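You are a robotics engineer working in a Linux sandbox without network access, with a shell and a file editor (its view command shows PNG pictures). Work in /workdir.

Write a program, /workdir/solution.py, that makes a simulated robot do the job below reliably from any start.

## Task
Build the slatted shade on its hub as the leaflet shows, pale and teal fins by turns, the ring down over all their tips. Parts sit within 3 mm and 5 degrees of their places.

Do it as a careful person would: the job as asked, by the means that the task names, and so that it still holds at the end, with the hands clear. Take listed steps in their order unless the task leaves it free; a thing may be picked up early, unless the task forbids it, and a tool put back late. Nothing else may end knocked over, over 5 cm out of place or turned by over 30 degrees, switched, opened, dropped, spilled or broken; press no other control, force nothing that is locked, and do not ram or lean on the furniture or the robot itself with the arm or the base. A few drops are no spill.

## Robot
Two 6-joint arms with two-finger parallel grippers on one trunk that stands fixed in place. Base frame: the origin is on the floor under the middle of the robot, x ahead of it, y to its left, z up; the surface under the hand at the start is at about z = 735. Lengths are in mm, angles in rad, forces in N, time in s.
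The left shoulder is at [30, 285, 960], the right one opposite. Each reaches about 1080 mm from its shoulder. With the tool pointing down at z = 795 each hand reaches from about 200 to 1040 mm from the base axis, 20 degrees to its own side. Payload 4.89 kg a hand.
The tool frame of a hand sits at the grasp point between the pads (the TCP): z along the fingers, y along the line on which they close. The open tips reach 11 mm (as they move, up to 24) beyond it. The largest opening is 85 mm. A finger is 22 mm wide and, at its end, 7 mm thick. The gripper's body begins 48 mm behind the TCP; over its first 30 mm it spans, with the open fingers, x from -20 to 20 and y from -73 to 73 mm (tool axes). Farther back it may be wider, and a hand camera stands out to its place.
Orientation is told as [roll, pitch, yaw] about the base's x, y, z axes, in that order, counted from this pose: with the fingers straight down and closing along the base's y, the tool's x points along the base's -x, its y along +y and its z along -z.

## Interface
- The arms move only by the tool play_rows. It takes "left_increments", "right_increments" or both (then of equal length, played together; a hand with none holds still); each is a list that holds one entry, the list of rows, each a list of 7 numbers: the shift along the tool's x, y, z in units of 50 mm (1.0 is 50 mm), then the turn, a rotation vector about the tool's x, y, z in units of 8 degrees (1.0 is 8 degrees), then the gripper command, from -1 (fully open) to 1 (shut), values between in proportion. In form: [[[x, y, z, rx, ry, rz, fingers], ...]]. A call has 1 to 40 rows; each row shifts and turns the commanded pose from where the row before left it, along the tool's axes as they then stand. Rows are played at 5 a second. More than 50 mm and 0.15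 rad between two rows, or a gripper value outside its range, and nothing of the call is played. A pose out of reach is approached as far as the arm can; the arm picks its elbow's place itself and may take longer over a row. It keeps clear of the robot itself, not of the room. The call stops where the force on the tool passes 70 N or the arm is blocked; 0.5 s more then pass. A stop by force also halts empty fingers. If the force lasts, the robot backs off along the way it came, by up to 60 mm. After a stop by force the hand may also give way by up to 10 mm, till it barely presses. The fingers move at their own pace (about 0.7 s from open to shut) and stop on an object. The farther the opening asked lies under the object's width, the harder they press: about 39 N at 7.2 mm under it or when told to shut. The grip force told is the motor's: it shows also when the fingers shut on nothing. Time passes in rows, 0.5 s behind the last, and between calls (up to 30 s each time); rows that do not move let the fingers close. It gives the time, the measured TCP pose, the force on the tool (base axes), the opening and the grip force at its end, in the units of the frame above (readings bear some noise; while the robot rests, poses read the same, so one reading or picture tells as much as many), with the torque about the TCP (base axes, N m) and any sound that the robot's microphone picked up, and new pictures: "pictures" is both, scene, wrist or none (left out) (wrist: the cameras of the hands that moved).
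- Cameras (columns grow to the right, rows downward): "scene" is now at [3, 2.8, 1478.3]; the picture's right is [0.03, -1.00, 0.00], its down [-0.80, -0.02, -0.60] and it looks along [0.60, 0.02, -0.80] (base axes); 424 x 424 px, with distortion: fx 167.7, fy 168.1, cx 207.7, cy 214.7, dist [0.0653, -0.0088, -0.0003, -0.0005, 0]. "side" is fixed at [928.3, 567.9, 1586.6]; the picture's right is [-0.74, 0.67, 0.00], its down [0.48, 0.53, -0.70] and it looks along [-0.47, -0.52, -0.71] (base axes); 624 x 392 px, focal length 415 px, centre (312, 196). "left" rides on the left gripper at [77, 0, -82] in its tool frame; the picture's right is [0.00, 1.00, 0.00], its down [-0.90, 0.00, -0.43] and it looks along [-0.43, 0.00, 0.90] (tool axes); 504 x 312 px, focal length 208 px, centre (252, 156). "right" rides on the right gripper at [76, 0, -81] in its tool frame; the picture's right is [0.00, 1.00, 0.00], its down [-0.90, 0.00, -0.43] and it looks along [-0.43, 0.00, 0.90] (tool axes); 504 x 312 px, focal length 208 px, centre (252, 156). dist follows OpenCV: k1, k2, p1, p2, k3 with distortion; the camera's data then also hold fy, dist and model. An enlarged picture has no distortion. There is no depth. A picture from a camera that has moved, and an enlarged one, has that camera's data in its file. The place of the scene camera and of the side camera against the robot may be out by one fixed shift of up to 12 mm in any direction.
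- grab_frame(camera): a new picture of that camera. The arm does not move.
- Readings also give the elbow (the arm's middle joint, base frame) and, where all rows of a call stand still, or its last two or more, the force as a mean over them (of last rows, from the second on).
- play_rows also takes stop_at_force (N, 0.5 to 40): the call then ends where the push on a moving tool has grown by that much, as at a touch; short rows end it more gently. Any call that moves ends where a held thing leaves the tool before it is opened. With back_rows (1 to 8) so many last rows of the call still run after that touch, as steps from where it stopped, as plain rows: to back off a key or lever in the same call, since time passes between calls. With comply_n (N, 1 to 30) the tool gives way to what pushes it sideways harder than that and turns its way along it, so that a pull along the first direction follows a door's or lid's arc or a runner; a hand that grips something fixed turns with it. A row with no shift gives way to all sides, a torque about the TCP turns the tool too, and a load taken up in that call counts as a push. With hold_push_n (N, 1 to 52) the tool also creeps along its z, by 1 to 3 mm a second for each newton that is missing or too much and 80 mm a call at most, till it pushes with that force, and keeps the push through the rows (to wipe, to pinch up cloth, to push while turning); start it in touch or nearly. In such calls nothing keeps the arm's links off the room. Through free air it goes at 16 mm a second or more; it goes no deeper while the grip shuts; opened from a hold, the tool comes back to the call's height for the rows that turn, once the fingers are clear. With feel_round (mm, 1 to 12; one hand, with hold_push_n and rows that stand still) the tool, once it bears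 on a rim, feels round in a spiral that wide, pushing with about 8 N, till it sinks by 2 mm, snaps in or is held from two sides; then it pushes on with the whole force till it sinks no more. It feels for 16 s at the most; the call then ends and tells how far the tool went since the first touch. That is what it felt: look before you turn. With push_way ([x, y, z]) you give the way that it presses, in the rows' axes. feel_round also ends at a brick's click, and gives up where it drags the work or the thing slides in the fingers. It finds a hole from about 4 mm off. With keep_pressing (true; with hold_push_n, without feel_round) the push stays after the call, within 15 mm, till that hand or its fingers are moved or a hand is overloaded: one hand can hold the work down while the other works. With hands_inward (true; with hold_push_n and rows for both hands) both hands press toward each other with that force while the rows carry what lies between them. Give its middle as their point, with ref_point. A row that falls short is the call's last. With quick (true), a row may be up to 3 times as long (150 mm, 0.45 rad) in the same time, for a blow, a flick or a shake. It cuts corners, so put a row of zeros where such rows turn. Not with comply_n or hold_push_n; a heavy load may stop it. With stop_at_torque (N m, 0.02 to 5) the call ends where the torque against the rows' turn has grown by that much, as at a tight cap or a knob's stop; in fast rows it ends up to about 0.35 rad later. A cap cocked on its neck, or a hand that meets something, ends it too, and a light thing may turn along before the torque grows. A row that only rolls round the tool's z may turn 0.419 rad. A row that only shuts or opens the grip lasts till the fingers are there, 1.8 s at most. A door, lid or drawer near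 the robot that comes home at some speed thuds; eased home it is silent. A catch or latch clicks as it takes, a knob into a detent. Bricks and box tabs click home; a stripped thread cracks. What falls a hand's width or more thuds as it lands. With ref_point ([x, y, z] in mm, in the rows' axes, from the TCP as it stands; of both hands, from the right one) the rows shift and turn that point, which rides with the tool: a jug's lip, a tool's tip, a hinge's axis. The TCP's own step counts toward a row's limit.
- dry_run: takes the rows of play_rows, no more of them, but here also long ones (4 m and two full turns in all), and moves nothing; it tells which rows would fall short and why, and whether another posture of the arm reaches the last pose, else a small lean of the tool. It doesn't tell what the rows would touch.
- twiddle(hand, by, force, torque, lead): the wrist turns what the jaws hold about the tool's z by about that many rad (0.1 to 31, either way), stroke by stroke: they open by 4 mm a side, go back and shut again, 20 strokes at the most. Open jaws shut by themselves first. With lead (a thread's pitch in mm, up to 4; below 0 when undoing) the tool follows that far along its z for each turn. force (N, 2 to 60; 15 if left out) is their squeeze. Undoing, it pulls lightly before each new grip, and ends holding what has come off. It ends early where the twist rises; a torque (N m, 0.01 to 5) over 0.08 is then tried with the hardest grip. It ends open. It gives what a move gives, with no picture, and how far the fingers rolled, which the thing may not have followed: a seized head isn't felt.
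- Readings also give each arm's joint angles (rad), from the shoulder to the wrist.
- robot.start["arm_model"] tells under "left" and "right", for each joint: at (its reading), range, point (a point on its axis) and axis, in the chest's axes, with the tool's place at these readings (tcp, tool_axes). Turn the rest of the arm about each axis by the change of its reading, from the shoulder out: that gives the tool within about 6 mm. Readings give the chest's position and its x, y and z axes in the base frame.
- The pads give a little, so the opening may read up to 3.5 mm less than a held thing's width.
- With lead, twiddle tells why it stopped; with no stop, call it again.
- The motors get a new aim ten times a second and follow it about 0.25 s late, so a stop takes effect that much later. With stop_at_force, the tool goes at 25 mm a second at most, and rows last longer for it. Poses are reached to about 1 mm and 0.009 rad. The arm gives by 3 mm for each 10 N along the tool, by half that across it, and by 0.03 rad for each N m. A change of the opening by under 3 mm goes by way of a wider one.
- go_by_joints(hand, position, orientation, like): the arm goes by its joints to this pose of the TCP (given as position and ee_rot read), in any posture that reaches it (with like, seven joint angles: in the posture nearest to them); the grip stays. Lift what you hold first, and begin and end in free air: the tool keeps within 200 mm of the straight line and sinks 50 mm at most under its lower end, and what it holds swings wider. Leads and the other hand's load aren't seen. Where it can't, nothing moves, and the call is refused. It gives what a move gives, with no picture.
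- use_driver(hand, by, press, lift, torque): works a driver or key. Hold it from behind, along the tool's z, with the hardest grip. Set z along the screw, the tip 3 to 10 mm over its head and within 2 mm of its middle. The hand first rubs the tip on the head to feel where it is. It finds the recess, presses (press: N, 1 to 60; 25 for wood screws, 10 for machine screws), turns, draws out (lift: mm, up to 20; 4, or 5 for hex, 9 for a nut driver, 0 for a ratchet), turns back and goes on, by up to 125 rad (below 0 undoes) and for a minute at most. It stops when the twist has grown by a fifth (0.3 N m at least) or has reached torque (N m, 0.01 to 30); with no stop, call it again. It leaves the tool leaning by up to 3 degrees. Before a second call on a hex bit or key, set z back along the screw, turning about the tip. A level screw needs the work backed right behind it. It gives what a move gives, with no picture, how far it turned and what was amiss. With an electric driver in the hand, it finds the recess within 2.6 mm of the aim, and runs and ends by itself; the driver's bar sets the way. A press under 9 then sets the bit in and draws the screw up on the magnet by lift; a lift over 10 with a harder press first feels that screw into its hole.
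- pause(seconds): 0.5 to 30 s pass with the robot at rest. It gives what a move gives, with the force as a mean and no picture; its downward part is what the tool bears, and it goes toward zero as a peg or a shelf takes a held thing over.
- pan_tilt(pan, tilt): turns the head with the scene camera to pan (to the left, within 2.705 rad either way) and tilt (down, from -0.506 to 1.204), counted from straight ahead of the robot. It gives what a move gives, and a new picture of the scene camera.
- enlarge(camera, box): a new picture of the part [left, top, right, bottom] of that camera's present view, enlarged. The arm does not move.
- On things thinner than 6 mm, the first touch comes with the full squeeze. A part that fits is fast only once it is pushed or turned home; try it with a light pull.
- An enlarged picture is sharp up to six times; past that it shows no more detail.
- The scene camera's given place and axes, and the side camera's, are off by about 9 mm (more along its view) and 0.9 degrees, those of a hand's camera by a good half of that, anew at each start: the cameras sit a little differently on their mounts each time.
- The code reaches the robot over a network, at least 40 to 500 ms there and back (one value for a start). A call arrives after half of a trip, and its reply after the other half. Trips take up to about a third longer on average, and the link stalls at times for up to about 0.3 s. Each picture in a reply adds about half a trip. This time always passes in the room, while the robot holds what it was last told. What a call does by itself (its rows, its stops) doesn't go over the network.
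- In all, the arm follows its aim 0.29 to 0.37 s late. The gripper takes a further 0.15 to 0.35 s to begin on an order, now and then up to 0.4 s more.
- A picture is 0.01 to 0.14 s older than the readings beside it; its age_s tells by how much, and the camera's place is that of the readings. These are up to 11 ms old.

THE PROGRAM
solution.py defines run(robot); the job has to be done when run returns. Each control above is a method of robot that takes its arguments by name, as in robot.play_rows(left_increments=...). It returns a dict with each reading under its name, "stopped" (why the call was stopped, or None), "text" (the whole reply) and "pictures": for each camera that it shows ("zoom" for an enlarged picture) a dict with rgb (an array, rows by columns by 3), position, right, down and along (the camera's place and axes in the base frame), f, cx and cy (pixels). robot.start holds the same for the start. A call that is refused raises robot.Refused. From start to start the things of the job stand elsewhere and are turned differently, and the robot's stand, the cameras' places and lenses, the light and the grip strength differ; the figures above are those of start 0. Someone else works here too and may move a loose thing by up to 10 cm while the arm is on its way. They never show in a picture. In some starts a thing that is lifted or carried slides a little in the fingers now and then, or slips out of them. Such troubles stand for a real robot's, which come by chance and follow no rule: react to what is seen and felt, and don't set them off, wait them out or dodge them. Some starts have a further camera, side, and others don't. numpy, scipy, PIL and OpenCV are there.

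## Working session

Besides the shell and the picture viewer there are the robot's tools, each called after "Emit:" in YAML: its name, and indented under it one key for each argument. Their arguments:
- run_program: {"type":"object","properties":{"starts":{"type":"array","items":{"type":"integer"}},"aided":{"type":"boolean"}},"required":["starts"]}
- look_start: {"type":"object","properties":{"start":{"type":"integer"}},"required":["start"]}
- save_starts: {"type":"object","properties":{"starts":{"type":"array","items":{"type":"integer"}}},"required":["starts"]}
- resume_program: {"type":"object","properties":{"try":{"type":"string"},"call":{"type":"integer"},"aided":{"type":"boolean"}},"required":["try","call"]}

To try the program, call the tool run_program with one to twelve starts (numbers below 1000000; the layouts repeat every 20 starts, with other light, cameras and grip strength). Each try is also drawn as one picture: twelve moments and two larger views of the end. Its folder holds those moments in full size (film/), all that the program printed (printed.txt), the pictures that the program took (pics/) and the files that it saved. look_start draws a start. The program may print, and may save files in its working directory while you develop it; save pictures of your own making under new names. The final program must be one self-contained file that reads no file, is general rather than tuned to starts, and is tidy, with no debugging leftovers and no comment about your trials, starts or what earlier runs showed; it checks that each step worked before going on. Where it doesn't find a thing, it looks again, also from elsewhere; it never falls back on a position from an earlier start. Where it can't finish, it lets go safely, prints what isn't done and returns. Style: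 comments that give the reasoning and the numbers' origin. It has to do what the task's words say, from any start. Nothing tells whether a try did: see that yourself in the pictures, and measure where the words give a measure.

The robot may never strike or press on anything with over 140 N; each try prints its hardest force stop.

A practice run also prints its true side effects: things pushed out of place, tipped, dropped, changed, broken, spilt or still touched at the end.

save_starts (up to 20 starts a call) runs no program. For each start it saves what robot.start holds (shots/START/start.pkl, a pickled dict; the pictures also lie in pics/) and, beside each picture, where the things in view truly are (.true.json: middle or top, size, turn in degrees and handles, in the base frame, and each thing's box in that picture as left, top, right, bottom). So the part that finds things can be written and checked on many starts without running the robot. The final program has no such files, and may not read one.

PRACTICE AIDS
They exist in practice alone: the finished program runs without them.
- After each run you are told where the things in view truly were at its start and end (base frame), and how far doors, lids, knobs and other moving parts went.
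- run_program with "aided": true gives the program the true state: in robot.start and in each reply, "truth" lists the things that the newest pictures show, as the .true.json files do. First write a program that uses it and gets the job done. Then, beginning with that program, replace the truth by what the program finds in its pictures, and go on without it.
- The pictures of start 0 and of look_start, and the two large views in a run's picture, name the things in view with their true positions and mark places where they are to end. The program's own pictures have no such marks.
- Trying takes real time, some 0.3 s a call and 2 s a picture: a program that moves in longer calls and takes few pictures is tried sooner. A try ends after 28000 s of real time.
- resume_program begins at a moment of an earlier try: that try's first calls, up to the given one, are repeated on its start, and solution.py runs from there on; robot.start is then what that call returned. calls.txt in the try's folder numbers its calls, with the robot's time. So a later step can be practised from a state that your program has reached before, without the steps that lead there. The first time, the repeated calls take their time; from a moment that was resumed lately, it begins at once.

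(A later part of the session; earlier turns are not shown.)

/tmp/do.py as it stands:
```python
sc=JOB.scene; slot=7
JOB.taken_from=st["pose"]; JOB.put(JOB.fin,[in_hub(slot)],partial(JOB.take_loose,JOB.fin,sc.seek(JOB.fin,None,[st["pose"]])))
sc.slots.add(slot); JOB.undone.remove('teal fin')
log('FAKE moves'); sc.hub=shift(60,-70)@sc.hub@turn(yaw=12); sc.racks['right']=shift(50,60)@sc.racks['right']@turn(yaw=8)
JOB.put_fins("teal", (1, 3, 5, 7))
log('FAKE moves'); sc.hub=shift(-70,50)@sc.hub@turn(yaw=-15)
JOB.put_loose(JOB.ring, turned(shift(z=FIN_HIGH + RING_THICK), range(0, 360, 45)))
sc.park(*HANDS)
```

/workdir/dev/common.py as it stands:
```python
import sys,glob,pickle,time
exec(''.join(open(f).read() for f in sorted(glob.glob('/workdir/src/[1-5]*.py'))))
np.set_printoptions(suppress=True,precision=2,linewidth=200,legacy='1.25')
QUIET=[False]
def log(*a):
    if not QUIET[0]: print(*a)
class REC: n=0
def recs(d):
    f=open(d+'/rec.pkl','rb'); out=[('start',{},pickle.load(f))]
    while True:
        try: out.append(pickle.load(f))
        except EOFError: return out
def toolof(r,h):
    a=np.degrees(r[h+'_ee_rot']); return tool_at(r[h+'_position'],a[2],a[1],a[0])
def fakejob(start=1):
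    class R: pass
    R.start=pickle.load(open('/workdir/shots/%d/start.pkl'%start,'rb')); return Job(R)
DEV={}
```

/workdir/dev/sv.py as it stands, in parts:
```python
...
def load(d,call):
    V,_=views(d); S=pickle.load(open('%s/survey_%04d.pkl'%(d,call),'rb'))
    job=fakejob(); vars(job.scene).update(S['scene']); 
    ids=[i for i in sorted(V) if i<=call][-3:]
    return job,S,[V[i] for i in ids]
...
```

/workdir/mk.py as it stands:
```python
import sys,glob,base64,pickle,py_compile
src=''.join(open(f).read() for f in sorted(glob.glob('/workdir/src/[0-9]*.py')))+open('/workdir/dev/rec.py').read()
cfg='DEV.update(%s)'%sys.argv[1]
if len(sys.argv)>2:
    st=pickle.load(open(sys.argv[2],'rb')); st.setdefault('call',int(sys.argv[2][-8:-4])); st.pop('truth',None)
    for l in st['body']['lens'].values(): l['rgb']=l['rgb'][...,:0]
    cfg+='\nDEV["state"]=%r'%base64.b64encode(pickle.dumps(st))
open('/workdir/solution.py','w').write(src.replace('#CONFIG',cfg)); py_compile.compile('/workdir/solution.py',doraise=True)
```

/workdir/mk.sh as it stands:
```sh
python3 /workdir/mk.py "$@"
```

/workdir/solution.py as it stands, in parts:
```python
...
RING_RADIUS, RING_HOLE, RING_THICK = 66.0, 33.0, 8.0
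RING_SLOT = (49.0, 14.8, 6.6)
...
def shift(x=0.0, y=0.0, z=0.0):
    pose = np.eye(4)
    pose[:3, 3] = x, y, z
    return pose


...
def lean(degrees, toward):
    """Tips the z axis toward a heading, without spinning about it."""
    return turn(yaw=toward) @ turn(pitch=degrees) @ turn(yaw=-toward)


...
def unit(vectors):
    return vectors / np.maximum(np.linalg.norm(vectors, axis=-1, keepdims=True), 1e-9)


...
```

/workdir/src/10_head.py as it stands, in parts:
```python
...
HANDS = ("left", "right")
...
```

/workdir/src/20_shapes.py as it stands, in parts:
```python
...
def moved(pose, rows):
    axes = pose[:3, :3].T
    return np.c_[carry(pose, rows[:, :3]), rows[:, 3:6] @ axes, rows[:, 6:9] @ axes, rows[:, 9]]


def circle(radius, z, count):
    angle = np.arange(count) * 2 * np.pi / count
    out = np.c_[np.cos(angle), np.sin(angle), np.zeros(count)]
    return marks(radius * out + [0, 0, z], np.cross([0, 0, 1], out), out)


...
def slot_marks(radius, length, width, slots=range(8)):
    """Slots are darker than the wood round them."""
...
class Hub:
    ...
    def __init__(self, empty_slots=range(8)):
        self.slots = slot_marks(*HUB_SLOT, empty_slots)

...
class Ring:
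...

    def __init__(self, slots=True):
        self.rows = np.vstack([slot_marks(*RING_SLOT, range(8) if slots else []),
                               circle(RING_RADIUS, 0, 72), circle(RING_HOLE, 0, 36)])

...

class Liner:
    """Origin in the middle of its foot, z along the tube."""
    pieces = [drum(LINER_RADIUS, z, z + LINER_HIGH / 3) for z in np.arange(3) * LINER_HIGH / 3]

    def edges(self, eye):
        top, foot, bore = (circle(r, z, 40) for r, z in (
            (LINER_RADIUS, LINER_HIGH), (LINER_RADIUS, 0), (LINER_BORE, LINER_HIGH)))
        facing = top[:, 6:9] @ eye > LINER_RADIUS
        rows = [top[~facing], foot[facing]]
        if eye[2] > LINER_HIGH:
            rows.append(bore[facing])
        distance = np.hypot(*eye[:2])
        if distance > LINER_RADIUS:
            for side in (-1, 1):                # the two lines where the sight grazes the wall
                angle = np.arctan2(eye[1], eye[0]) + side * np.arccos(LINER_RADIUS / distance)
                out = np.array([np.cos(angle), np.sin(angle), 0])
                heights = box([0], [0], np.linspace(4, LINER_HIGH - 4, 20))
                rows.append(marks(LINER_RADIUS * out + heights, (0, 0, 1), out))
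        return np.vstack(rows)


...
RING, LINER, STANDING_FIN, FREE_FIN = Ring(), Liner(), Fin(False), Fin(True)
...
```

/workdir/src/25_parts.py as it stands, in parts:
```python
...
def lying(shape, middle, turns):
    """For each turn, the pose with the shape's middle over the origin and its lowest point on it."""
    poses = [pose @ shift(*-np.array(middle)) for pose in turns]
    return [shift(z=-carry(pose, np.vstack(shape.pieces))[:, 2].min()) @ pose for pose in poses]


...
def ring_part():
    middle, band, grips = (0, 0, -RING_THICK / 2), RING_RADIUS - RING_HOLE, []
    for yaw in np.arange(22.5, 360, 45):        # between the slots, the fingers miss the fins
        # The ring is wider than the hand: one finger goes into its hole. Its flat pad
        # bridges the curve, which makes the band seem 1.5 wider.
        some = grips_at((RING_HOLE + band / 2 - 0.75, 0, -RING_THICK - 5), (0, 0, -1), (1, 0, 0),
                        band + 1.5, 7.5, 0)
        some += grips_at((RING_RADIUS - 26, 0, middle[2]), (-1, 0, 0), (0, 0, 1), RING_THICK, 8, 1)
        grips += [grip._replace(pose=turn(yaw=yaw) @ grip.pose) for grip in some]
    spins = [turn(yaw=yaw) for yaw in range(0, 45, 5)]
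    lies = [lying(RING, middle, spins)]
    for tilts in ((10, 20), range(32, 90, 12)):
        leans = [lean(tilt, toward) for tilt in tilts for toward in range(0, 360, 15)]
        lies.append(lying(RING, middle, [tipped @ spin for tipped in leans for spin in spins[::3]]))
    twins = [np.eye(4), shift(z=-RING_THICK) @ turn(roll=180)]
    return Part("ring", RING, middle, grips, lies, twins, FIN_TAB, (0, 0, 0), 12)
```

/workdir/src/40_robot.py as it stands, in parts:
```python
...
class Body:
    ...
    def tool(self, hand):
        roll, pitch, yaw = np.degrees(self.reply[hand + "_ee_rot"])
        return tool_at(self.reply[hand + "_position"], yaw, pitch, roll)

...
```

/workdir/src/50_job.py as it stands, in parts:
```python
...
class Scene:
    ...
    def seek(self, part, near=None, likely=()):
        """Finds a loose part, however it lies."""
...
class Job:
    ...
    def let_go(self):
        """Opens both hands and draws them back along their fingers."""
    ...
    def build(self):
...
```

Emit:
run_program:
  starts: [100,101,102,103,105,108,109,117,119,114]

```text
start 100: the program ran to its end; ended at 666 s after 305 calls; force stops 0; side effects: none; picture: runs/024_start100/film.png
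truly, at the start (base frame, mm): slotted oak hub middle [493.0, 23.0, 750.0], turned -10.0 degrees; pale fin middle [463.0, 401.0, 821.0], turned 0.0 degrees; teal fin middle [463.0, 337.0, 821.0], turned 0.0 degrees; pale fin middle [463.0, 209.0, 821.0], turned 0.0 degrees; teal fin middle [463.0, 273.0, 821.0], turned 0.0 degrees; pale fin middle [457.0, -289.0, 821.0], turned -3.0 degrees; teal fin middle [463.0, -161.0, 821.0], turned -3.0 degrees; pale fin middle [460.0, -225.0, 821.0], turned -3.0 degrees; teal fin middle [454.0, -353.0, 821.0], turned -3.0 degrees; linen liner middle [620.0, 417.0, 796.0], turned 163.0 degrees; slotted oak ring middle [591.0, -263.0, 760.0], turned -93.0 degrees; liner board middle [536.0, 305.0, 747.0], turned -90.0 degrees; ring board middle [531.0, -260.0, 747.0], turned -93.0 degrees
truly, at the end (base frame, mm): slotted oak hub middle [493.0, 23.0, 750.0], turned -10.0 degrees; pale fin middle [548.0, 61.0, 819.0], turned 35.0 degrees; teal fin middle [482.0, -43.0, 819.0], turned -100.0 degrees; pale fin middle [438.0, -15.0, 819.0], turned -145.0 degrees; teal fin middle [505.0, 89.0, 819.0], turned 79.0 degrees; pale fin middle [455.0, 78.0, 819.0], turned 124.0 degrees; teal fin middle [559.0, 11.0, 819.0], turned -11.0 degrees; pale fin middle [531.0, -32.0, 819.0], turned -56.0 degrees; teal fin middle [427.0, 35.0, 819.0], turned 170.0 degrees; linen liner middle [494.0, 23.0, 809.0], turned 170.0 degrees; slotted oak ring middle [493.0, 23.0, 886.0], turned -100.0 degrees; liner board middle [536.0, 305.0, 747.0], turned -90.0 degrees; ring board middle [532.0, -260.0, 747.0], turned -93.0 degrees
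The shade is built.

start 101: the program ran to its end; ended at 1321 s after 495 calls; force stops 0; side effects: none; picture: runs/024_start101/film.png
truly, at the start (base frame, mm): slotted oak hub middle [580.0, 30.0, 750.0], turned -121.0 degrees; pale fin middle [563.0, 401.0, 821.0], turned 0.0 degrees; teal fin middle [563.0, 337.0, 821.0], turned 0.0 degrees; pale fin middle [563.0, 209.0, 821.0], turned 0.0 degrees; teal fin middle [563.0, 273.0, 821.0], turned 0.0 degrees; pale fin middle [563.0, -287.0, 821.0], turned 0.0 degrees; teal fin middle [563.0, -159.0, 821.0], turned 0.0 degrees; pale fin middle [563.0, -223.0, 821.0], turned 0.0 degrees; teal fin middle [563.0, -351.0, 821.0], turned 0.0 degrees; linen liner middle [806.0, 256.0, 792.0], turned 104.0 degrees; slotted oak ring middle [696.0, -255.0, 760.0], turned -90.0 degrees; liner board middle [636.0, 305.0, 747.0], turned -90.0 degrees; ring board middle [636.0, -255.0, 747.0], turned -90.0 degrees; slatted shade leaflet middle [1000.0, 109.0, 868.0], turned -90.0 degrees
truly, at the end (base frame, mm): slotted oak hub middle [580.0, 30.0, 750.0], turned -121.0 degrees; pale fin middle [645.0, 46.0, 819.0], turned 14.0 degrees; teal fin middle [545.0, -27.0, 819.0], turned -121.0 degrees; pale fin middle [515.0, 14.0, 819.0], turned -165.0 degrees; teal fin middle [615.0, 87.0, 819.0], turned 59.0 degrees; pale fin middle [564.0, 95.0, 819.0], turned 105.0 degrees; teal fin middle [638.0, -5.0, 819.0], turned -31.0 degrees; pale fin middle [596.0, -35.0, 819.0], turned -76.0 degrees; teal fin middle [523.0, 65.0, 819.0], turned 149.0 degrees; linen liner middle [580.0, 30.0, 809.0], turned 78.0 degrees; slotted oak ring middle [580.0, 30.0, 886.0], turned -121.0 degrees
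The shade is built.

start 102: the program ran to its end; ended at 735 s after 326 calls; force stops 0; side effects: none; picture: runs/024_start102/film.png
truly, at the start (base frame, mm): slotted oak hub middle [577.0, 2.0, 750.0], turned -88.0 degrees; pale fin middle [513.0, 401.0, 821.0], turned 0.0 degrees; teal fin middle [513.0, 337.0, 821.0], turned 0.0 degrees; pale fin middle [513.0, 209.0, 821.0], turned 0.0 degrees; teal fin middle [513.0, 273.0, 821.0], turned 0.0 degrees; pale fin middle [513.0, -287.0, 821.0], turned 0.0 degrees; teal fin middle [513.0, -159.0, 821.0], turned 0.0 degrees; pale fin middle [513.0, -223.0, 821.0], turned 0.0 degrees; teal fin middle [513.0, -351.0, 821.0], turned 0.0 degrees; linen liner middle [692.0, 263.0, 796.0], turned -56.0 degrees; slotted oak ring middle [646.0, -255.0, 760.0], turned -90.0 degrees; ring board middle [586.0, -255.0, 747.0], turned -90.0 degrees; liner board middle [586.0, 305.0, 747.0], turned -90.0 degrees
truly, at the end (base frame, mm): slotted oak hub middle [577.0, 2.0, 750.0], turned -88.0 degrees; pale fin middle [644.0, 4.0, 819.0], turned 2.0 degrees; teal fin middle [622.0, 50.0, 819.0], turned 47.0 degrees; pale fin middle [510.0, -1.0, 819.0], turned -178.0 degrees; teal fin middle [531.0, -48.0, 819.0], turned -133.0 degrees; pale fin middle [574.0, 69.0, 819.0], turned 92.0 degrees; teal fin middle [626.0, -44.0, 819.0], turned -43.0 degrees; pale fin middle [579.0, -65.0, 819.0], turned -88.0 degrees; teal fin middle [528.0, 47.0, 819.0], turned 137.0 degrees; linen liner middle [576.0, 2.0, 809.0], turned -56.0 degrees; slotted oak ring middle [577.0, 2.0, 886.0], turned -133.0 degrees; liner board middle [586.0, 305.0, 747.0], turned -90.0 degrees
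The shade is built.

start 103: the program ran to its end; ended at 743 s after 312 calls; force stops 0; side effects: none; picture: runs/024_start103/film.png
truly, at the start (base frame, mm): slotted oak hub middle [587.0, 7.0, 750.0], turned -89.0 degrees; pale fin middle [513.0, 401.0, 821.0], turned 0.0 degrees; teal fin middle [513.0, 337.0, 821.0], turned 0.0 degrees; pale fin middle [513.0, 209.0, 821.0], turned 0.0 degrees; teal fin middle [513.0, 273.0, 821.0], turned 0.0 degrees; pale fin middle [511.0, -286.0, 821.0], turned 0.0 degrees; teal fin middle [512.0, -158.0, 821.0], turned 0.0 degrees; pale fin middle [511.0, -222.0, 821.0], turned 0.0 degrees; teal fin middle [511.0, -350.0, 821.0], turned 0.0 degrees; linen liner middle [700.0, 237.0, 796.0], turned -44.0 degrees; slotted oak ring middle [644.0, -254.0, 760.0], turned -90.0 degrees; ring board middle [584.0, -254.0, 747.0], turned -90.0 degrees; liner board middle [586.0, 305.0, 747.0], turned -90.0 degrees; slatted shade leaflet middle [941.0, 28.0, 868.0], turned -95.0 degrees
truly, at the end (base frame, mm): slotted oak hub middle [587.0, 7.0, 750.0], turned -89.0 degrees; pale fin middle [520.0, 7.0, 819.0], turned -179.0 degrees; teal fin middle [634.0, 55.0, 819.0], turned 45.0 degrees; pale fin middle [654.0, 8.0, 819.0], turned 0.0 degrees; teal fin middle [540.0, -41.0, 819.0], turned -134.0 degrees; pale fin middle [586.0, 74.0, 819.0], turned 91.0 degrees; teal fin middle [635.0, -40.0, 819.0], turned -44.0 degrees; pale fin middle [588.0, -60.0, 819.0], turned -89.0 degrees; teal fin middle [539.0, 54.0, 819.0], turned 135.0 degrees; linen liner middle [588.0, 7.0, 809.0], turned -39.0 degrees; slotted oak ring middle [587.0, 7.0, 886.0], turned -89.0 degrees; liner board middle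 [586.0, 305.0, 747.0], turned -90.0 degrees
The shade is built.

start 105: the program ran to its end; ended at 745 s after 333 calls; force stops 0; side effects: none; picture: runs/024_start105/film.png
truly, at the start (base frame, mm): slotted oak hub middle [674.0, -66.0, 750.0], turned -90.0 degrees; pale fin middle [563.0, 351.0, 821.0], turned 0.0 degrees; teal fin middle [563.0, 287.0, 821.0], turned 0.0 degrees; pale fin middle [563.0, 159.0, 821.0], turned 0.0 degrees; teal fin middle [563.0, 223.0, 821.0], turned 0.0 degrees; pale fin middle [563.0, -337.0, 821.0], turned 0.0 degrees; teal fin middle [563.0, -209.0, 821.0], turned 0.0 degrees; pale fin middle [563.0, -273.0, 821.0], turned 0.0 degrees; teal fin middle [563.0, -401.0, 821.0], turned 0.0 degrees; linen liner middle [750.0, 234.0, 796.0], turned 168.0 degrees; slotted oak ring middle [696.0, -305.0, 760.0], turned -90.0 degrees; liner board middle [636.0, 255.0, 747.0], turned -90.0 degrees; ring board middle [636.0, -305.0, 747.0], turned -90.0 degrees
truly, at the end (base frame, mm): slotted oak hub middle [674.0, -66.0, 750.0], turned -90.0 degrees; pale fin middle [674.0, 1.0, 819.0], turned 90.0 degrees; teal fin middle [722.0, -18.0, 819.0], turned 45.0 degrees; pale fin middle [608.0, -66.0, 819.0], turned -180.0 degrees; teal fin middle [627.0, -113.0, 819.0], turned -135.0 degrees; pale fin middle [742.0, -66.0, 819.0], turned 0.0 degrees; teal fin middle [627.0, -18.0, 819.0], turned 135.0 degrees; pale fin middle [674.0, -133.0, 819.0], turned -90.0 degrees; teal fin middle [722.0, -113.0, 819.0], turned -45.0 degrees; linen liner middle [675.0, -66.0, 809.0], turned 168.0 degrees; slotted oak ring middle [675.0, -66.0, 886.0], turned -90.0 degrees
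The shade is built.

start 108: the program ran to its end; ended at 671 s after 310 calls; force stops 0; side effects: none; picture: runs/024_start108/film.png
truly, at the start (base frame, mm): slotted oak hub middle [697.0, -51.0, 750.0], turned 2.0 degrees; pale fin middle [613.0, 351.0, 821.0], turned 0.0 degrees; teal fin middle [613.0, 287.0, 821.0], turned 0.0 degrees; pale fin middle [613.0, 159.0, 821.0], turned 0.0 degrees; teal fin middle [613.0, 223.0, 821.0], turned 0.0 degrees; pale fin middle [613.0, -337.0, 821.0], turned 0.0 degrees; teal fin middle [613.0, -209.0, 821.0], turned 0.0 degrees; pale fin middle [613.0, -273.0, 821.0], turned 0.0 degrees; teal fin middle [613.0, -401.0, 821.0], turned 0.0 degrees; linen liner middle [553.0, 72.0, 787.0], turned -108.0 degrees; slotted oak ring middle [746.0, -305.0, 760.0], turned -90.0 degrees; liner board middle [686.0, 255.0, 747.0], turned -90.0 degrees; ring board middle [686.0, -305.0, 747.0], turned -90.0 degrees
truly, at the end (base frame, mm): slotted oak hub middle [697.0, -51.0, 750.0], turned 2.0 degrees; pale fin middle [695.0, 16.0, 819.0], turned 92.0 degrees; teal fin middle [652.0, -100.0, 819.0], turned -133.0 degrees; pale fin middle [630.0, -53.0, 819.0], turned -178.0 degrees; teal fin middle [743.0, -1.0, 819.0], turned 47.0 degrees; pale fin middle [700.0, -118.0, 819.0], turned -88.0 degrees; teal fin middle [648.0, -5.0, 819.0], turned 137.0 degrees; pale fin middle [764.0, -48.0, 819.0], turned 2.0 degrees; teal fin middle [746.0, -96.0, 819.0], turned -43.0 degrees; linen liner middle [698.0, -50.0, 809.0], turned -101.0 degrees; slotted oak ring middle [697.0, -51.0, 886.0], turned -88.0 degrees
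The shade is built.

start 109: the program ran to its end; ended at 1126 s after 435 calls; force stops 0; side effects: none; picture: runs/024_start109/film.png
truly, at the start (base frame, mm): slotted oak hub middle [726.0, 23.0, 750.0], turned -96.0 degrees; pale fin middle [663.0, 401.0, 821.0], turned 0.0 degrees; teal fin middle [663.0, 337.0, 821.0], turned 0.0 degrees; pale fin middle [663.0, 209.0, 821.0], turned 0.0 degrees; teal fin middle [663.0, 273.0, 821.0], turned 0.0 degrees; pale fin middle [642.0, -288.0, 821.0], turned -2.0 degrees; teal fin middle [646.0, -160.0, 821.0], turned -2.0 degrees; pale fin middle [644.0, -224.0, 821.0], turned -2.0 degrees; teal fin middle [640.0, -352.0, 821.0], turned -2.0 degrees; linen liner middle [861.0, 341.0, 796.0], turned 96.0 degrees; slotted oak ring middle [776.0, -260.0, 760.0], turned -92.0 degrees; liner board middle [736.0, 305.0, 747.0], turned -90.0 degrees; ring board middle [716.0, -258.0, 747.0], turned -92.0 degrees
truly, at the end (base frame, mm): slotted oak hub middle [726.0, 23.0, 750.0], turned -96.0 degrees; pale fin middle [674.0, -19.0, 819.0], turned -141.0 degrees; teal fin middle [792.0, 16.0, 819.0], turned -5.0 degrees; pale fin middle [777.0, 66.0, 819.0], turned 39.0 degrees; teal fin middle [732.0, 90.0, 819.0], turned 84.0 degrees; pale fin middle [768.0, -29.0, 819.0], turned -50.0 degrees; teal fin middle [719.0, -43.0, 819.0], turned -96.0 degrees; pale fin middle [683.0, 76.0, 819.0], turned 129.0 degrees; teal fin middle [659.0, 30.0, 819.0], turned 175.0 degrees; linen liner middle [725.0, 23.0, 809.0], turned 88.0 degrees; slotted oak ring middle [785.0, -248.0, 810.0], turned -170.0 degrees
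Stopped: the ring was not found. Not done: ring.

start 117: the program ran to its end; ended at 735 s after 316 calls; force stops 0; side effects: none; picture: runs/024_start117/film.png
truly, at the start (base frame, mm): slotted oak hub middle [613.0, -7.0, 750.0], turned -90.0 degrees; pale fin middle [513.0, 401.0, 821.0], turned 0.0 degrees; teal fin middle [513.0, 337.0, 821.0], turned 0.0 degrees; pale fin middle [513.0, 209.0, 821.0], turned 0.0 degrees; teal fin middle [513.0, 273.0, 821.0], turned 0.0 degrees; pale fin middle [511.0, -288.0, 821.0], turned 0.0 degrees; teal fin middle [510.0, -160.0, 821.0], turned 0.0 degrees; pale fin middle [511.0, -224.0, 821.0], turned 0.0 degrees; teal fin middle [512.0, -352.0, 821.0], turned 0.0 degrees; linen liner middle [475.0, 110.0, 787.0], turned -86.0 degrees; slotted oak ring middle [644.0, -255.0, 760.0], turned -90.0 degrees; ring board middle [584.0, -255.0, 747.0], turned -90.0 degrees; liner board middle [586.0, 305.0, 747.0], turned -90.0 degrees
truly, at the end (base frame, mm): slotted oak hub middle [613.0, -7.0, 750.0], turned -90.0 degrees; pale fin middle [680.0, -8.0, 819.0], turned 0.0 degrees; teal fin middle [661.0, 39.0, 819.0], turned 44.0 degrees; pale fin middle [546.0, -7.0, 819.0], turned 180.0 degrees; teal fin middle [566.0, -54.0, 819.0], turned -135.0 degrees; pale fin middle [614.0, 59.0, 819.0], turned 89.0 degrees; teal fin middle [661.0, -55.0, 819.0], turned -45.0 degrees; pale fin middle [613.0, -74.0, 819.0], turned -90.0 degrees; teal fin middle [566.0, 40.0, 819.0], turned 135.0 degrees; linen liner middle [613.0, -8.0, 809.0], turned -85.0 degrees; slotted oak ring middle [613.0, -8.0, 886.0], turned -45.0 degrees; liner board middle [586.0, 305.0, 747.0], turned -90.0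 degrees; ring board middle [584.0, -256.0, 747.0], turned -90.0 degrees
The shade is built.

start 119: the program ran to its end; ended at 814 s after 327 calls; force stops 0; side effects: none; picture: runs/024_start119/film.png
truly, at the start (base frame, mm): slotted oak hub middle [687.0, 19.0, 750.0], turned -93.0 degrees; pale fin middle [663.0, 401.0, 821.0], turned 0.0 degrees; teal fin middle [663.0, 337.0, 821.0], turned 0.0 degrees; pale fin middle [663.0, 209.0, 821.0], turned 0.0 degrees; teal fin middle [663.0, 273.0, 821.0], turned 0.0 degrees; pale fin middle [664.0, -285.0, 821.0], turned 0.0 degrees; teal fin middle [664.0, -157.0, 821.0], turned 0.0 degrees; pale fin middle [664.0, -221.0, 821.0], turned 0.0 degrees; teal fin middle [663.0, -349.0, 821.0], turned 0.0 degrees; linen liner middle [878.0, 251.0, 796.0], turned -88.0 degrees; slotted oak ring middle [797.0, -254.0, 760.0], turned -90.0 degrees; liner board middle [736.0, 305.0, 747.0], turned -90.0 degrees; ring board middle [737.0, -254.0, 747.0], turned -90.0 degrees
truly, at the end (base frame, mm): slotted oak hub middle [687.0, 19.0, 750.0], turned -93.0 degrees; pale fin middle [637.0, -26.0, 819.0], turned -138.0 degrees; teal fin middle [753.0, 15.0, 819.0], turned -3.0 degrees; pale fin middle [737.0, 63.0, 819.0], turned 42.0 degrees; teal fin middle [691.0, 86.0, 819.0], turned 87.0 degrees; pale fin middle [731.0, -31.0, 819.0], turned -48.0 degrees; teal fin middle [683.0, -48.0, 819.0], turned -93.0 degrees; pale fin middle [642.0, 69.0, 819.0], turned 132.0 degrees; teal fin middle [619.0, 23.0, 819.0], turned 177.0 degrees; linen liner middle [686.0, 18.0, 809.0], turned -93.0 degrees; slotted oak ring middle [686.0, 19.0, 886.0], turned -93.0 degrees
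The shade is built.

start 114: the program ran to its end; ended at 774 s after 339 calls; force stops 0; side effects: none; picture: runs/024_start114/film.png
truly, at the start (base frame, mm): slotted oak hub middle [580.0, 28.0, 750.0], turned 12.0 degrees; pale fin middle [563.0, 401.0, 821.0], turned 0.0 degrees; teal fin middle [563.0, 337.0, 821.0], turned 0.0 degrees; pale fin middle [563.0, 209.0, 821.0], turned 0.0 degrees; teal fin middle [563.0, 273.0, 821.0], turned 0.0 degrees; pale fin middle [563.0, -287.0, 821.0], turned 0.0 degrees; teal fin middle [563.0, -159.0, 821.0], turned 0.0 degrees; pale fin middle [563.0, -223.0, 821.0], turned 0.0 degrees; teal fin middle [563.0, -351.0, 821.0], turned 0.0 degrees; linen liner middle [720.0, 231.0, 796.0], turned 165.0 degrees; slotted oak ring middle [696.0, -255.0, 760.0], turned -90.0 degrees; liner board middle [636.0, 305.0, 747.0], turned -90.0 degrees; ring board middle [636.0, -255.0, 747.0], turned -90.0 degrees
truly, at the end (base frame, mm): slotted oak hub middle [580.0, 28.0, 750.0], turned 12.0 degrees; pale fin middle [646.0, 42.0, 819.0], turned 12.0 degrees; teal fin middle [543.0, -28.0, 819.0], turned -123.0 degrees; pale fin middle [515.0, 14.0, 819.0], turned -168.0 degrees; teal fin middle [617.0, 84.0, 819.0], turned 57.0 degrees; pale fin middle [567.0, 94.0, 819.0], turned 102.0 degrees; teal fin middle [636.0, -9.0, 819.0], turned -33.0 degrees; pale fin middle [594.0, -37.0, 819.0], turned -78.0 degrees; teal fin middle [524.0, 65.0, 819.0], turned 147.0 degrees; linen liner middle [580.0, 28.0, 809.0], turned 165.0 degrees; slotted oak ring middle [580.0, 28.0, 886.0], turned -78.0 degrees
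The shade is built.
```

```bash
cd /workdir; ls runs | tail -12; ls runs/024_start109 runs/024_start109/film; ls runs/024_start109/pics | wc -l; wc -l runs/024_start109/calls.txt
```

```text
023_start5
023_start9
024_start100
024_start101
024_start102
024_start103
024_start105
024_start108
024_start109
024_start114
024_start117
024_start119
runs/024_start109:
calls.txt
film
film.png
pics
printed.txt
solution.py

runs/024_start109/film:
00_0s.png
01_38s.png
02_80s.png
03_124s.png
04_183s.png
05_261s.png
06_365s.png
07_507s.png
08_696s.png
09_828s.png
10_1003s.png
11_1126s.png
264
435 runs/024_start109/calls.txt
```

View /workdir/runs/024_start109/film.png

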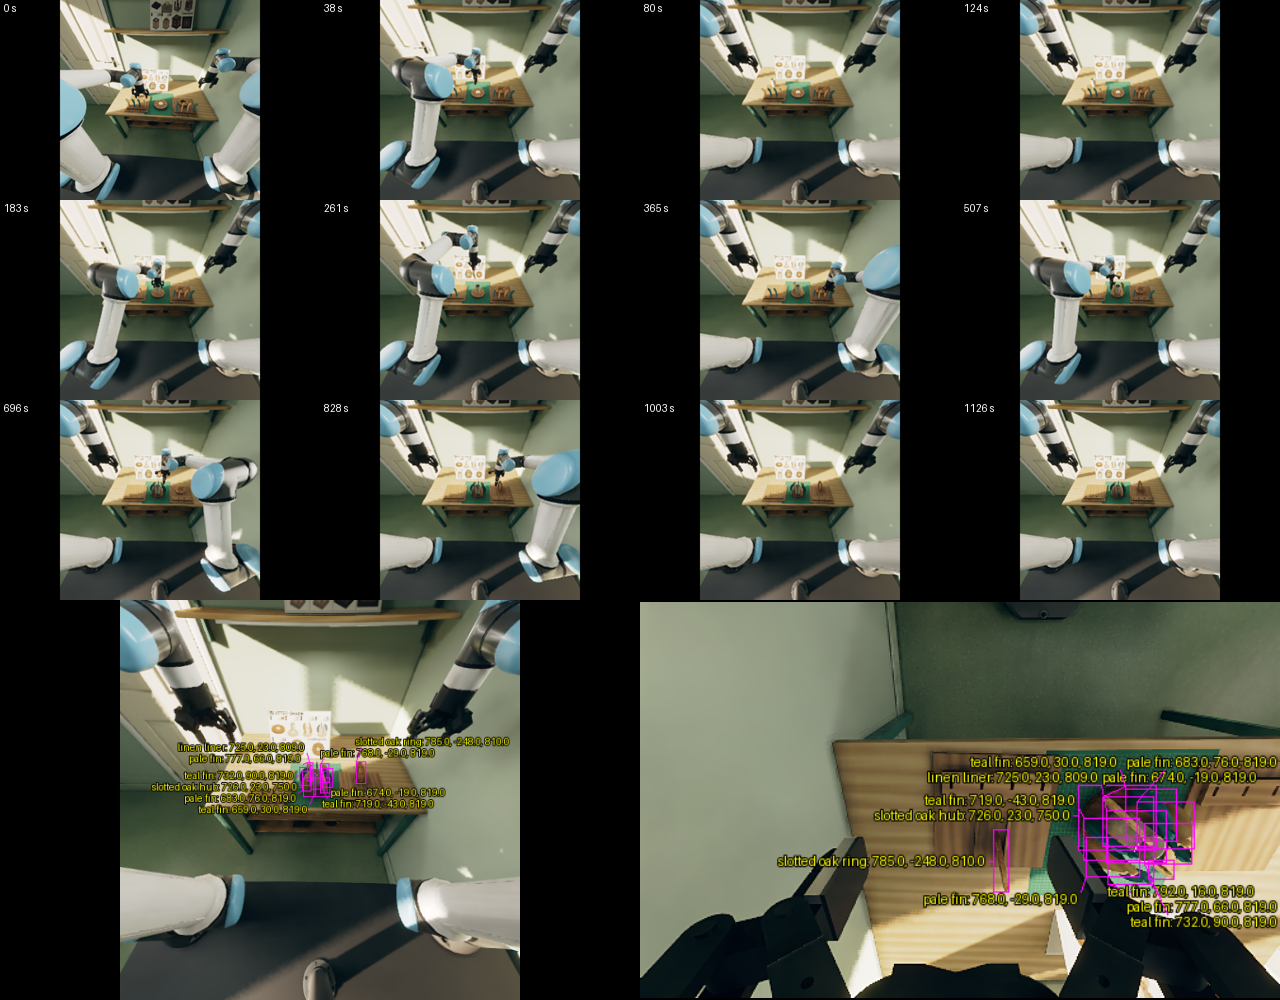

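```bash
cd /workdir; sed -n 285,345p runs/024_start109/calls.txt | cut -c1-200; ls runs/024_start109/pics | grep png | tail -40 | tr '\n' ' '
```

```text
285 630.4 s play_rows
286 631.4 s play_rows
287 632.4 s play_rows
288 633.6 s play_rows
289 636.6 s play_rows
290 638.2 s play_rows
291 640.5 s play_rows
292 643.7 s play_rows
293 643.9 s enlarge
294 650.5 s play_rows
295 650.7 s enlarge
296 654.2 s play_rows
297 654.6 s enlarge
298 658.5 s play_rows
299 659.6 s play_rows
300 661.1 s play_rows
301 662.9 s play_rows
302 665.1 s play_rows
303 667.3 s play_rows
304 672.9 s play_rows
305 673.1 s enlarge
306 679.0 s play_rows
307 683.7 s play_rows
308 683.9 s enlarge
309 686.7 s play_rows
310 689.1 s play_rows
311 690.1 s play_rows
312 692.2 s play_rows
313 693.8 s play_rows
314 696.0 s play_rows
315 699.3 s play_rows
316 699.5 s enlarge
317 703.9 s play_rows
318 704.1 s enlarge
319 708.1 s play_rows
320 709.1 s play_rows
321 711.0 s play_rows
322 712.8 s play_rows
323 714.6 s play_rows
324 716.0 s play_rows
325 719.1 s play_rows
326 722.8 s pause
327 724.2 s play_rows
328 726.3 s play_rows
329 729.5 s play_rows
330 735.1 s play_rows
331 735.4 s enlarge
332 740.3 s play_rows
333 740.5 s enlarge
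334 745.5 s play_rows
335 745.7 s enlarge
336 783.4 s play_rows
337 783.6 s enlarge
338 788.5 s play_rows
339 788.7 s enlarge
340 793.6 s play_rows
341 793.8 s enlarge
342 806.5 s play_rows
343 806.6 s enlarge
344 811.6 s play_rows
345 811.8 s enlarge
396_zoom.png 399_zoom.png 401_zoom.png 403_zoom.png 405_zoom.png 407_zoom.png 409_zoom.png 412_zoom.png 414_zoom.png 416_zoom.png 418_zoom.png 420_zoom.png 422_zoom.png 424_zoom.png 426_zoom.png 429_zoom.png 431_zoom.png 432_zoom.png 434_zoom.png 436_zoom.png 438_zoom.png 441_zoom.png 443_zoom.png 445_zoom.png 449_zoom.png 453_zoom.png 456_zoom.png 458_zoom.png 460_zoom.png 463_zoom.png 465_zoom.png 467_zoom.png 471_zoom.png 474_zoom.png 477_zoom.png 479_zoom.png 481_zoom.png 484_zoom.png 486_zoom.png 489_zoom.png 
```

```bash
cd /workdir; for s in 100 101 102 103 105 108 109 114 117 119; do echo == $s; grep -n -i -E "pause|left the" runs/024_start$s/calls.txt | cut -c1-160; done
```

```text
== 100
== 101
73:73 153.0 s pause
260:260 627.9 s pause
307:307 818.7 s pause
== 102
== 103
== 105
== 108
== 109
326:326 722.8 s pause
== 114
== 117
== 119
```

```bash
cd /workdir; ls runs/024_start109/pics | grep png | tr '\n' ' ' | tail -c 1500; echo; cat dev/pic.py | head -30; cat mkdo.sh
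```

```text
.png 038_zoom.png 041_zoom.png 043_zoom.png 046_zoom.png 048_zoom.png 052_zoom.png 053_zoom.png 056_zoom.png 058_zoom.png 061_zoom.png 063_zoom.png 064_zoom.png 068_zoom.png 070_zoom.png 073_zoom.png 075_zoom.png 076_zoom.png 079_zoom.png 082_zoom.png 084_zoom.png 087_zoom.png 096_zoom.png 099_zoom.png 108_zoom.png 110_zoom.png 113_zoom.png 121_zoom.png 125_zoom.png 142_zoom.png 146_zoom.png 160_zoom.png 162_zoom.png 165_zoom.png 173_zoom.png 177_zoom.png 193_zoom.png 196_zoom.png 198_zoom.png 207_zoom.png 211_zoom.png 223_zoom.png 226_zoom.png 228_zoom.png 236_zoom.png 239_zoom.png 248_zoom.png 251_zoom.png 253_zoom.png 262_zoom.png 265_zoom.png 275_zoom.png 277_zoom.png 279_zoom.png 288_zoom.png 291_zoom.png 305_zoom.png 308_zoom.png 311_zoom.png 321_zoom.png 324_zoom.png 338_zoom.png 340_zoom.png 342_zoom.png 351_zoom.png 354_zoom.png 363_zoom.png 365_zoom.png 379_zoom.png 381_zoom.png 383_zoom.png 386_zoom.png 388_zoom.png 390_zoom.png 392_zoom.png 394_zoom.png 396_zoom.png 399_zoom.png 401_zoom.png 403_zoom.png 405_zoom.png 407_zoom.png 409_zoom.png 412_zoom.png 414_zoom.png 416_zoom.png 418_zoom.png 420_zoom.png 422_zoom.png 424_zoom.png 426_zoom.png 429_zoom.png 431_zoom.png 432_zoom.png 434_zoom.png 436_zoom.png 438_zoom.png 441_zoom.png 443_zoom.png 445_zoom.png 449_zoom.png 453_zoom.png 456_zoom.png 458_zoom.png 460_zoom.png 463_zoom.png 465_zoom.png 467_zoom.png 471_zoom.png 474_zoom.png 477_zoom.png 479_zoom.png 481_zoom.png 484_zoom.png 486_zoom.png 489_zoom.png 
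import sys,pickle,cv2,numpy as np
# pic.py run out cols call...
sys.path.insert(0,'/workdir/dev')
from common import recs
R=recs(sys.argv[1]); c=int(sys.argv[3]); ims=[]
for a in sys.argv[4:]:
    p=list(R[int(a)][2]['pictures'].values())[0]['rgb'][...,::-1].copy()
    cv2.putText(p,a,(5,20),0,0.7,(0,0,255),2); ims.append(p)
H=max(i.shape[0] for i in ims); W=max(i.shape[1] for i in ims)
ims=[cv2.copyMakeBorder(i,0,H-i.shape[0],0,W-i.shape[1],0) for i in ims]
while len(ims)%c: ims.append(np.zeros_like(ims[0]))
cv2.imwrite(sys.argv[2],np.vstack([np.hstack(ims[i:i+c]) for i in range(0,len(ims),c)]))
python3 -c "
import subprocess,sys
subprocess.run(['python3','/workdir/mk.py','short=True,%s do=%r'%(sys.argv[2] if len(sys.argv)>2 else '',open('/tmp/do.py').read()),sys.argv[1]])" "$@"
```

```bash
cd /workdir; python3 - <<'E'
import cv2,numpy as np
n=['363','365','379','381','383','386','388','390','392']
ims=[cv2.imread(f'runs/024_start109/pics/{k}_zoom.png') for k in n]
print([i.shape for i in ims])
ims=[cv2.resize(i,(560,347)) for i in ims]
for i,k in zip(ims,n): cv2.putText(i,k,(5,20),0,0.7,(0,0,255),2)
cv2.imwrite('/tmp/a.png',np.vstack([np.hstack(ims[i:i+3]) for i in (0,3,6)]))
E
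```

```text
[(312, 504, 3), (312, 504, 3), (312, 504, 3), (312, 504, 3), (312, 504, 3), (312, 504, 3), (312, 504, 3), (312, 504, 3), (312, 504, 3)]
```

View /tmp/a.png

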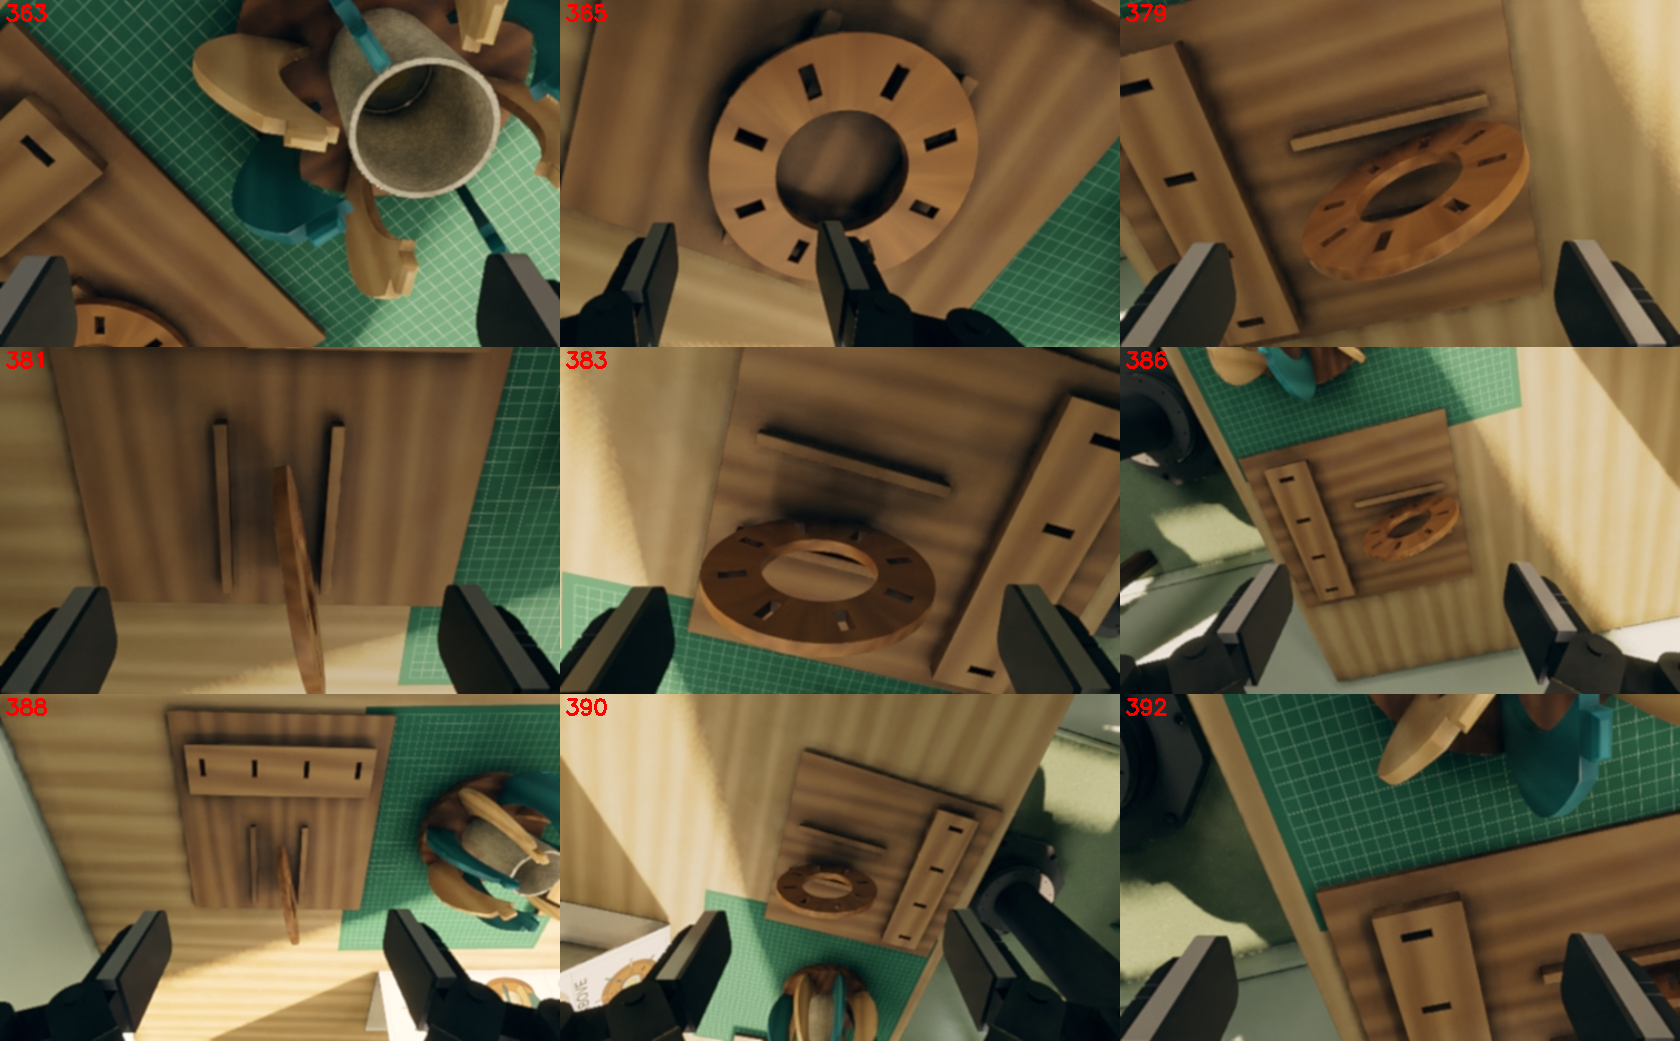

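```bash
cd /workdir; python3 - <<'E'
p='src/20_shapes.py'; s=open(p).read()
old=s[s.index("    def __init__(self, slots=True):"):s.index("class Liner:")]
new='''    def __init__(self):
        rim, under = circle(RING_RADIUS, 0, 72), shift(z=-RING_THICK)
        self.top = np.vstack([slot_marks(*RING_SLOT), rim, circle(RING_HOLE, 0, 36)])
        self.underside = moved(under, self.top)
        self.rims = np.vstack([rim, moved(under, rim)])

    def edges(self, eye):
        rise = unit(eye + (0, 0, RING_THICK / 2))[2]
        if abs(rise) > 0.25:        # within 15 degrees of edge-on, only the near wall shows
            return self.top if rise > 0 else self.underside
        return self.rims[self.rims[:, 6:9] @ eye > RING_RADIUS]


'''
s=s.replace(old,new); open(p,'w').write(s)
p='src/25_parts.py'; s=open(p).read()
old=s[s.index("    lies = [lying(RING, middle, spins)]"):s.index("    twins = [np.eye(4), shift(z=-RING_THICK)")]
new='''    propped, leaning = ([lean(tilt, toward) for tilt in tilts for toward in range(0, 360, 15)]
                        for tilts in ((10, 20), range(32, 90, 12)))
    on_rim = [lean(90, toward) for toward in range(0, 180, 5)]      # it is thick enough to stay so
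    lies = [lying(RING, middle, spins)] + [lying(RING, middle, [tipped @ spin for tipped in ways for spin in spins[::3]])
                                           for ways in (propped + on_rim, leaning)]
'''
s=s.replace(old,new); open(p,'w').write(s)
E
sh mk.sh "steps='_pk.dump(_state(JOB),open(\"state_0000.pkl\",\"wb\"))'"; grep -n "^DEV.update" solution.py
```

```text
1595:DEV.update(steps='_pk.dump(_state(JOB),open("state_0000.pkl","wb"))')
```

Emit:
run_program:
  starts: [109]
  aided: true

```text
start 109: the program ran to its end; ended at 141 s after 66 calls; force stops 0; side effects: none; picture: runs/025_start109/film.png
truly, at the start (base frame, mm): slotted oak hub middle [726.0, 23.0, 750.0], turned -96.0 degrees; pale fin middle [663.0, 401.0, 821.0], turned 0.0 degrees; teal fin middle [663.0, 337.0, 821.0], turned 0.0 degrees; pale fin middle [663.0, 209.0, 821.0], turned 0.0 degrees; teal fin middle [663.0, 273.0, 821.0], turned 0.0 degrees; pale fin middle [642.0, -288.0, 821.0], turned -2.0 degrees; teal fin middle [646.0, -160.0, 821.0], turned -2.0 degrees; pale fin middle [644.0, -224.0, 821.0], turned -2.0 degrees; teal fin middle [640.0, -352.0, 821.0], turned -2.0 degrees; linen liner middle [861.0, 341.0, 796.0], turned 96.0 degrees; slotted oak ring middle [776.0, -260.0, 760.0], turned -92.0 degrees; liner board middle [736.0, 305.0, 747.0], turned -90.0 degrees; ring board middle [716.0, -258.0, 747.0], turned -92.0 degrees
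truly, at the end (base frame, mm): slotted oak hub middle [726.0, 23.0, 750.0], turned -96.0 degrees; pale fin middle [663.0, 401.0, 821.0], turned 0.0 degrees; teal fin middle [663.0, 337.0, 821.0], turned 0.0 degrees; pale fin middle [663.0, 209.0, 821.0], turned 0.0 degrees; teal fin middle [663.0, 273.0, 821.0], turned 0.0 degrees; pale fin middle [642.0, -288.0, 821.0], turned -2.0 degrees; teal fin middle [646.0, -160.0, 821.0], turned -2.0 degrees; pale fin middle [644.0, -224.0, 821.0], turned -2.0 degrees; teal fin middle [640.0, -352.0, 821.0], turned -2.0 degrees; linen liner middle [861.0, 341.0, 796.0], turned 96.0 degrees; slotted oak ring middle [776.0, -260.0, 760.0], turned -92.0 degrees; liner board middle [736.0, 305.0, 747.0], turned -90.0 degrees; slatted shade leaflet middle [1112.0, 136.0, 868.0], turned -90.0 degrees
DONE
```

```bash
cd /workdir; cat dev/common.py; python3 - <<'E'
import pickle,numpy as np
st=pickle.load(open('runs/025_start109/state_0000.pkl','rb'))
sc=st['scene']; sc['stock']={'left':{},'right':{}}; sc['slots']=set(range(8)); sc['liner_on']=True
sc['loose'].pop('liner'); st['undone']=['ring']; st['call']=326
print(sc['loose'], st['body'].keys())
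pickle.dump(st,open('runs/025_start109/ring_0326.pkl','wb'))
E
cat > /tmp/do.py <<'E'
b,sc=JOB.body,JOB.scene
b.aim={h:b.tool(h) for h in HANDS}; b.asked['right']=0.0
ring=sc.loose.pop('ring'); JOB.taken_from=ring
near=b.tool('right')[:3,3]; log('near',near)
JOB.let_go()
sc.loose['ring']=sc.seek(JOB.ring,near,[ring])
JOB.build()
E
sh mkdo.sh runs/025_start109/ring_0326.pkl
```

```text
import sys,glob,pickle,time
exec(''.join(open(f).read() for f in sorted(glob.glob('/workdir/src/[1-5]*.py'))))
np.set_printoptions(suppress=True,precision=2,linewidth=200,legacy='1.25')
QUIET=[False]
def log(*a):
    if not QUIET[0]: print(*a)
class REC: n=0
def recs(d):
    f=open(d+'/rec.pkl','rb'); out=[('start',{},pickle.load(f))]
    while True:
        try: out.append(pickle.load(f))
        except EOFError: return out
def toolof(r,h):
    a=np.degrees(r[h+'_ee_rot']); return tool_at(r[h+'_position'],a[2],a[1],a[0])
def fakejob(start=1):
    class R: pass
    R.start=pickle.load(open('/workdir/shots/%d/start.pkl'%start,'rb')); return Job(R)
DEV={}
{'ring': array([[ 7.26079891e-01, -6.87610120e-01,  5.61106092e-04,
         7.76126729e+02],
       [ 6.87608891e-01,  7.26079791e-01,  1.46655704e-03,
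        -2.59831817e+02],
       [-1.41582726e-03, -6.79016042e-04,  9.99998767e-01,
         7.63380306e+02],
       [ 0.00000000e+00,  0.00000000e+00,  0.00000000e+00,
         1.00000000e+00]])} dict_keys(['aim', 'asked', 'load', 'lens', 'mount', 'fix'])
```

Emit:
resume_program:
  try: "024_start109"
  call: 326
  aided: true

```text
start 109: the program ran to its end; ended at 864 s after 46 calls; force stops 0; side effects: none; picture: runs/026_start109/film.png
truly, at the start (base frame, mm): slotted oak hub middle [726.0, 23.0, 750.0], turned -96.0 degrees; pale fin middle [663.0, 401.0, 821.0], turned 0.0 degrees; teal fin middle [663.0, 337.0, 821.0], turned 0.0 degrees; pale fin middle [663.0, 209.0, 821.0], turned 0.0 degrees; teal fin middle [663.0, 273.0, 821.0], turned 0.0 degrees; pale fin middle [642.0, -288.0, 821.0], turned -2.0 degrees; teal fin middle [646.0, -160.0, 821.0], turned -2.0 degrees; pale fin middle [644.0, -224.0, 821.0], turned -2.0 degrees; teal fin middle [640.0, -352.0, 821.0], turned -2.0 degrees; linen liner middle [861.0, 341.0, 796.0], turned 96.0 degrees; slotted oak ring middle [776.0, -260.0, 760.0], turned -92.0 degrees; liner board middle [736.0, 305.0, 747.0], turned -90.0 degrees; ring board middle [716.0, -258.0, 747.0], turned -92.0 degrees
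truly, at the end (base frame, mm): slotted oak hub middle [726.0, 23.0, 750.0], turned -96.0 degrees; pale fin middle [674.0, -19.0, 819.0], turned -141.0 degrees; teal fin middle [792.0, 16.0, 819.0], turned -5.0 degrees; pale fin middle [777.0, 66.0, 819.0], turned 39.0 degrees; teal fin middle [732.0, 90.0, 819.0], turned 84.0 degrees; pale fin middle [768.0, -29.0, 819.0], turned -50.0 degrees; teal fin middle [719.0, -43.0, 819.0], turned -96.0 degrees; pale fin middle [683.0, 76.0, 819.0], turned 129.0 degrees; teal fin middle [659.0, 30.0, 819.0], turned 175.0 degrees; linen liner middle [725.0, 23.0, 809.0], turned 88.0 degrees; slotted oak ring middle [725.0, 23.0, 886.0], turned -141.0 degrees
DONE
```

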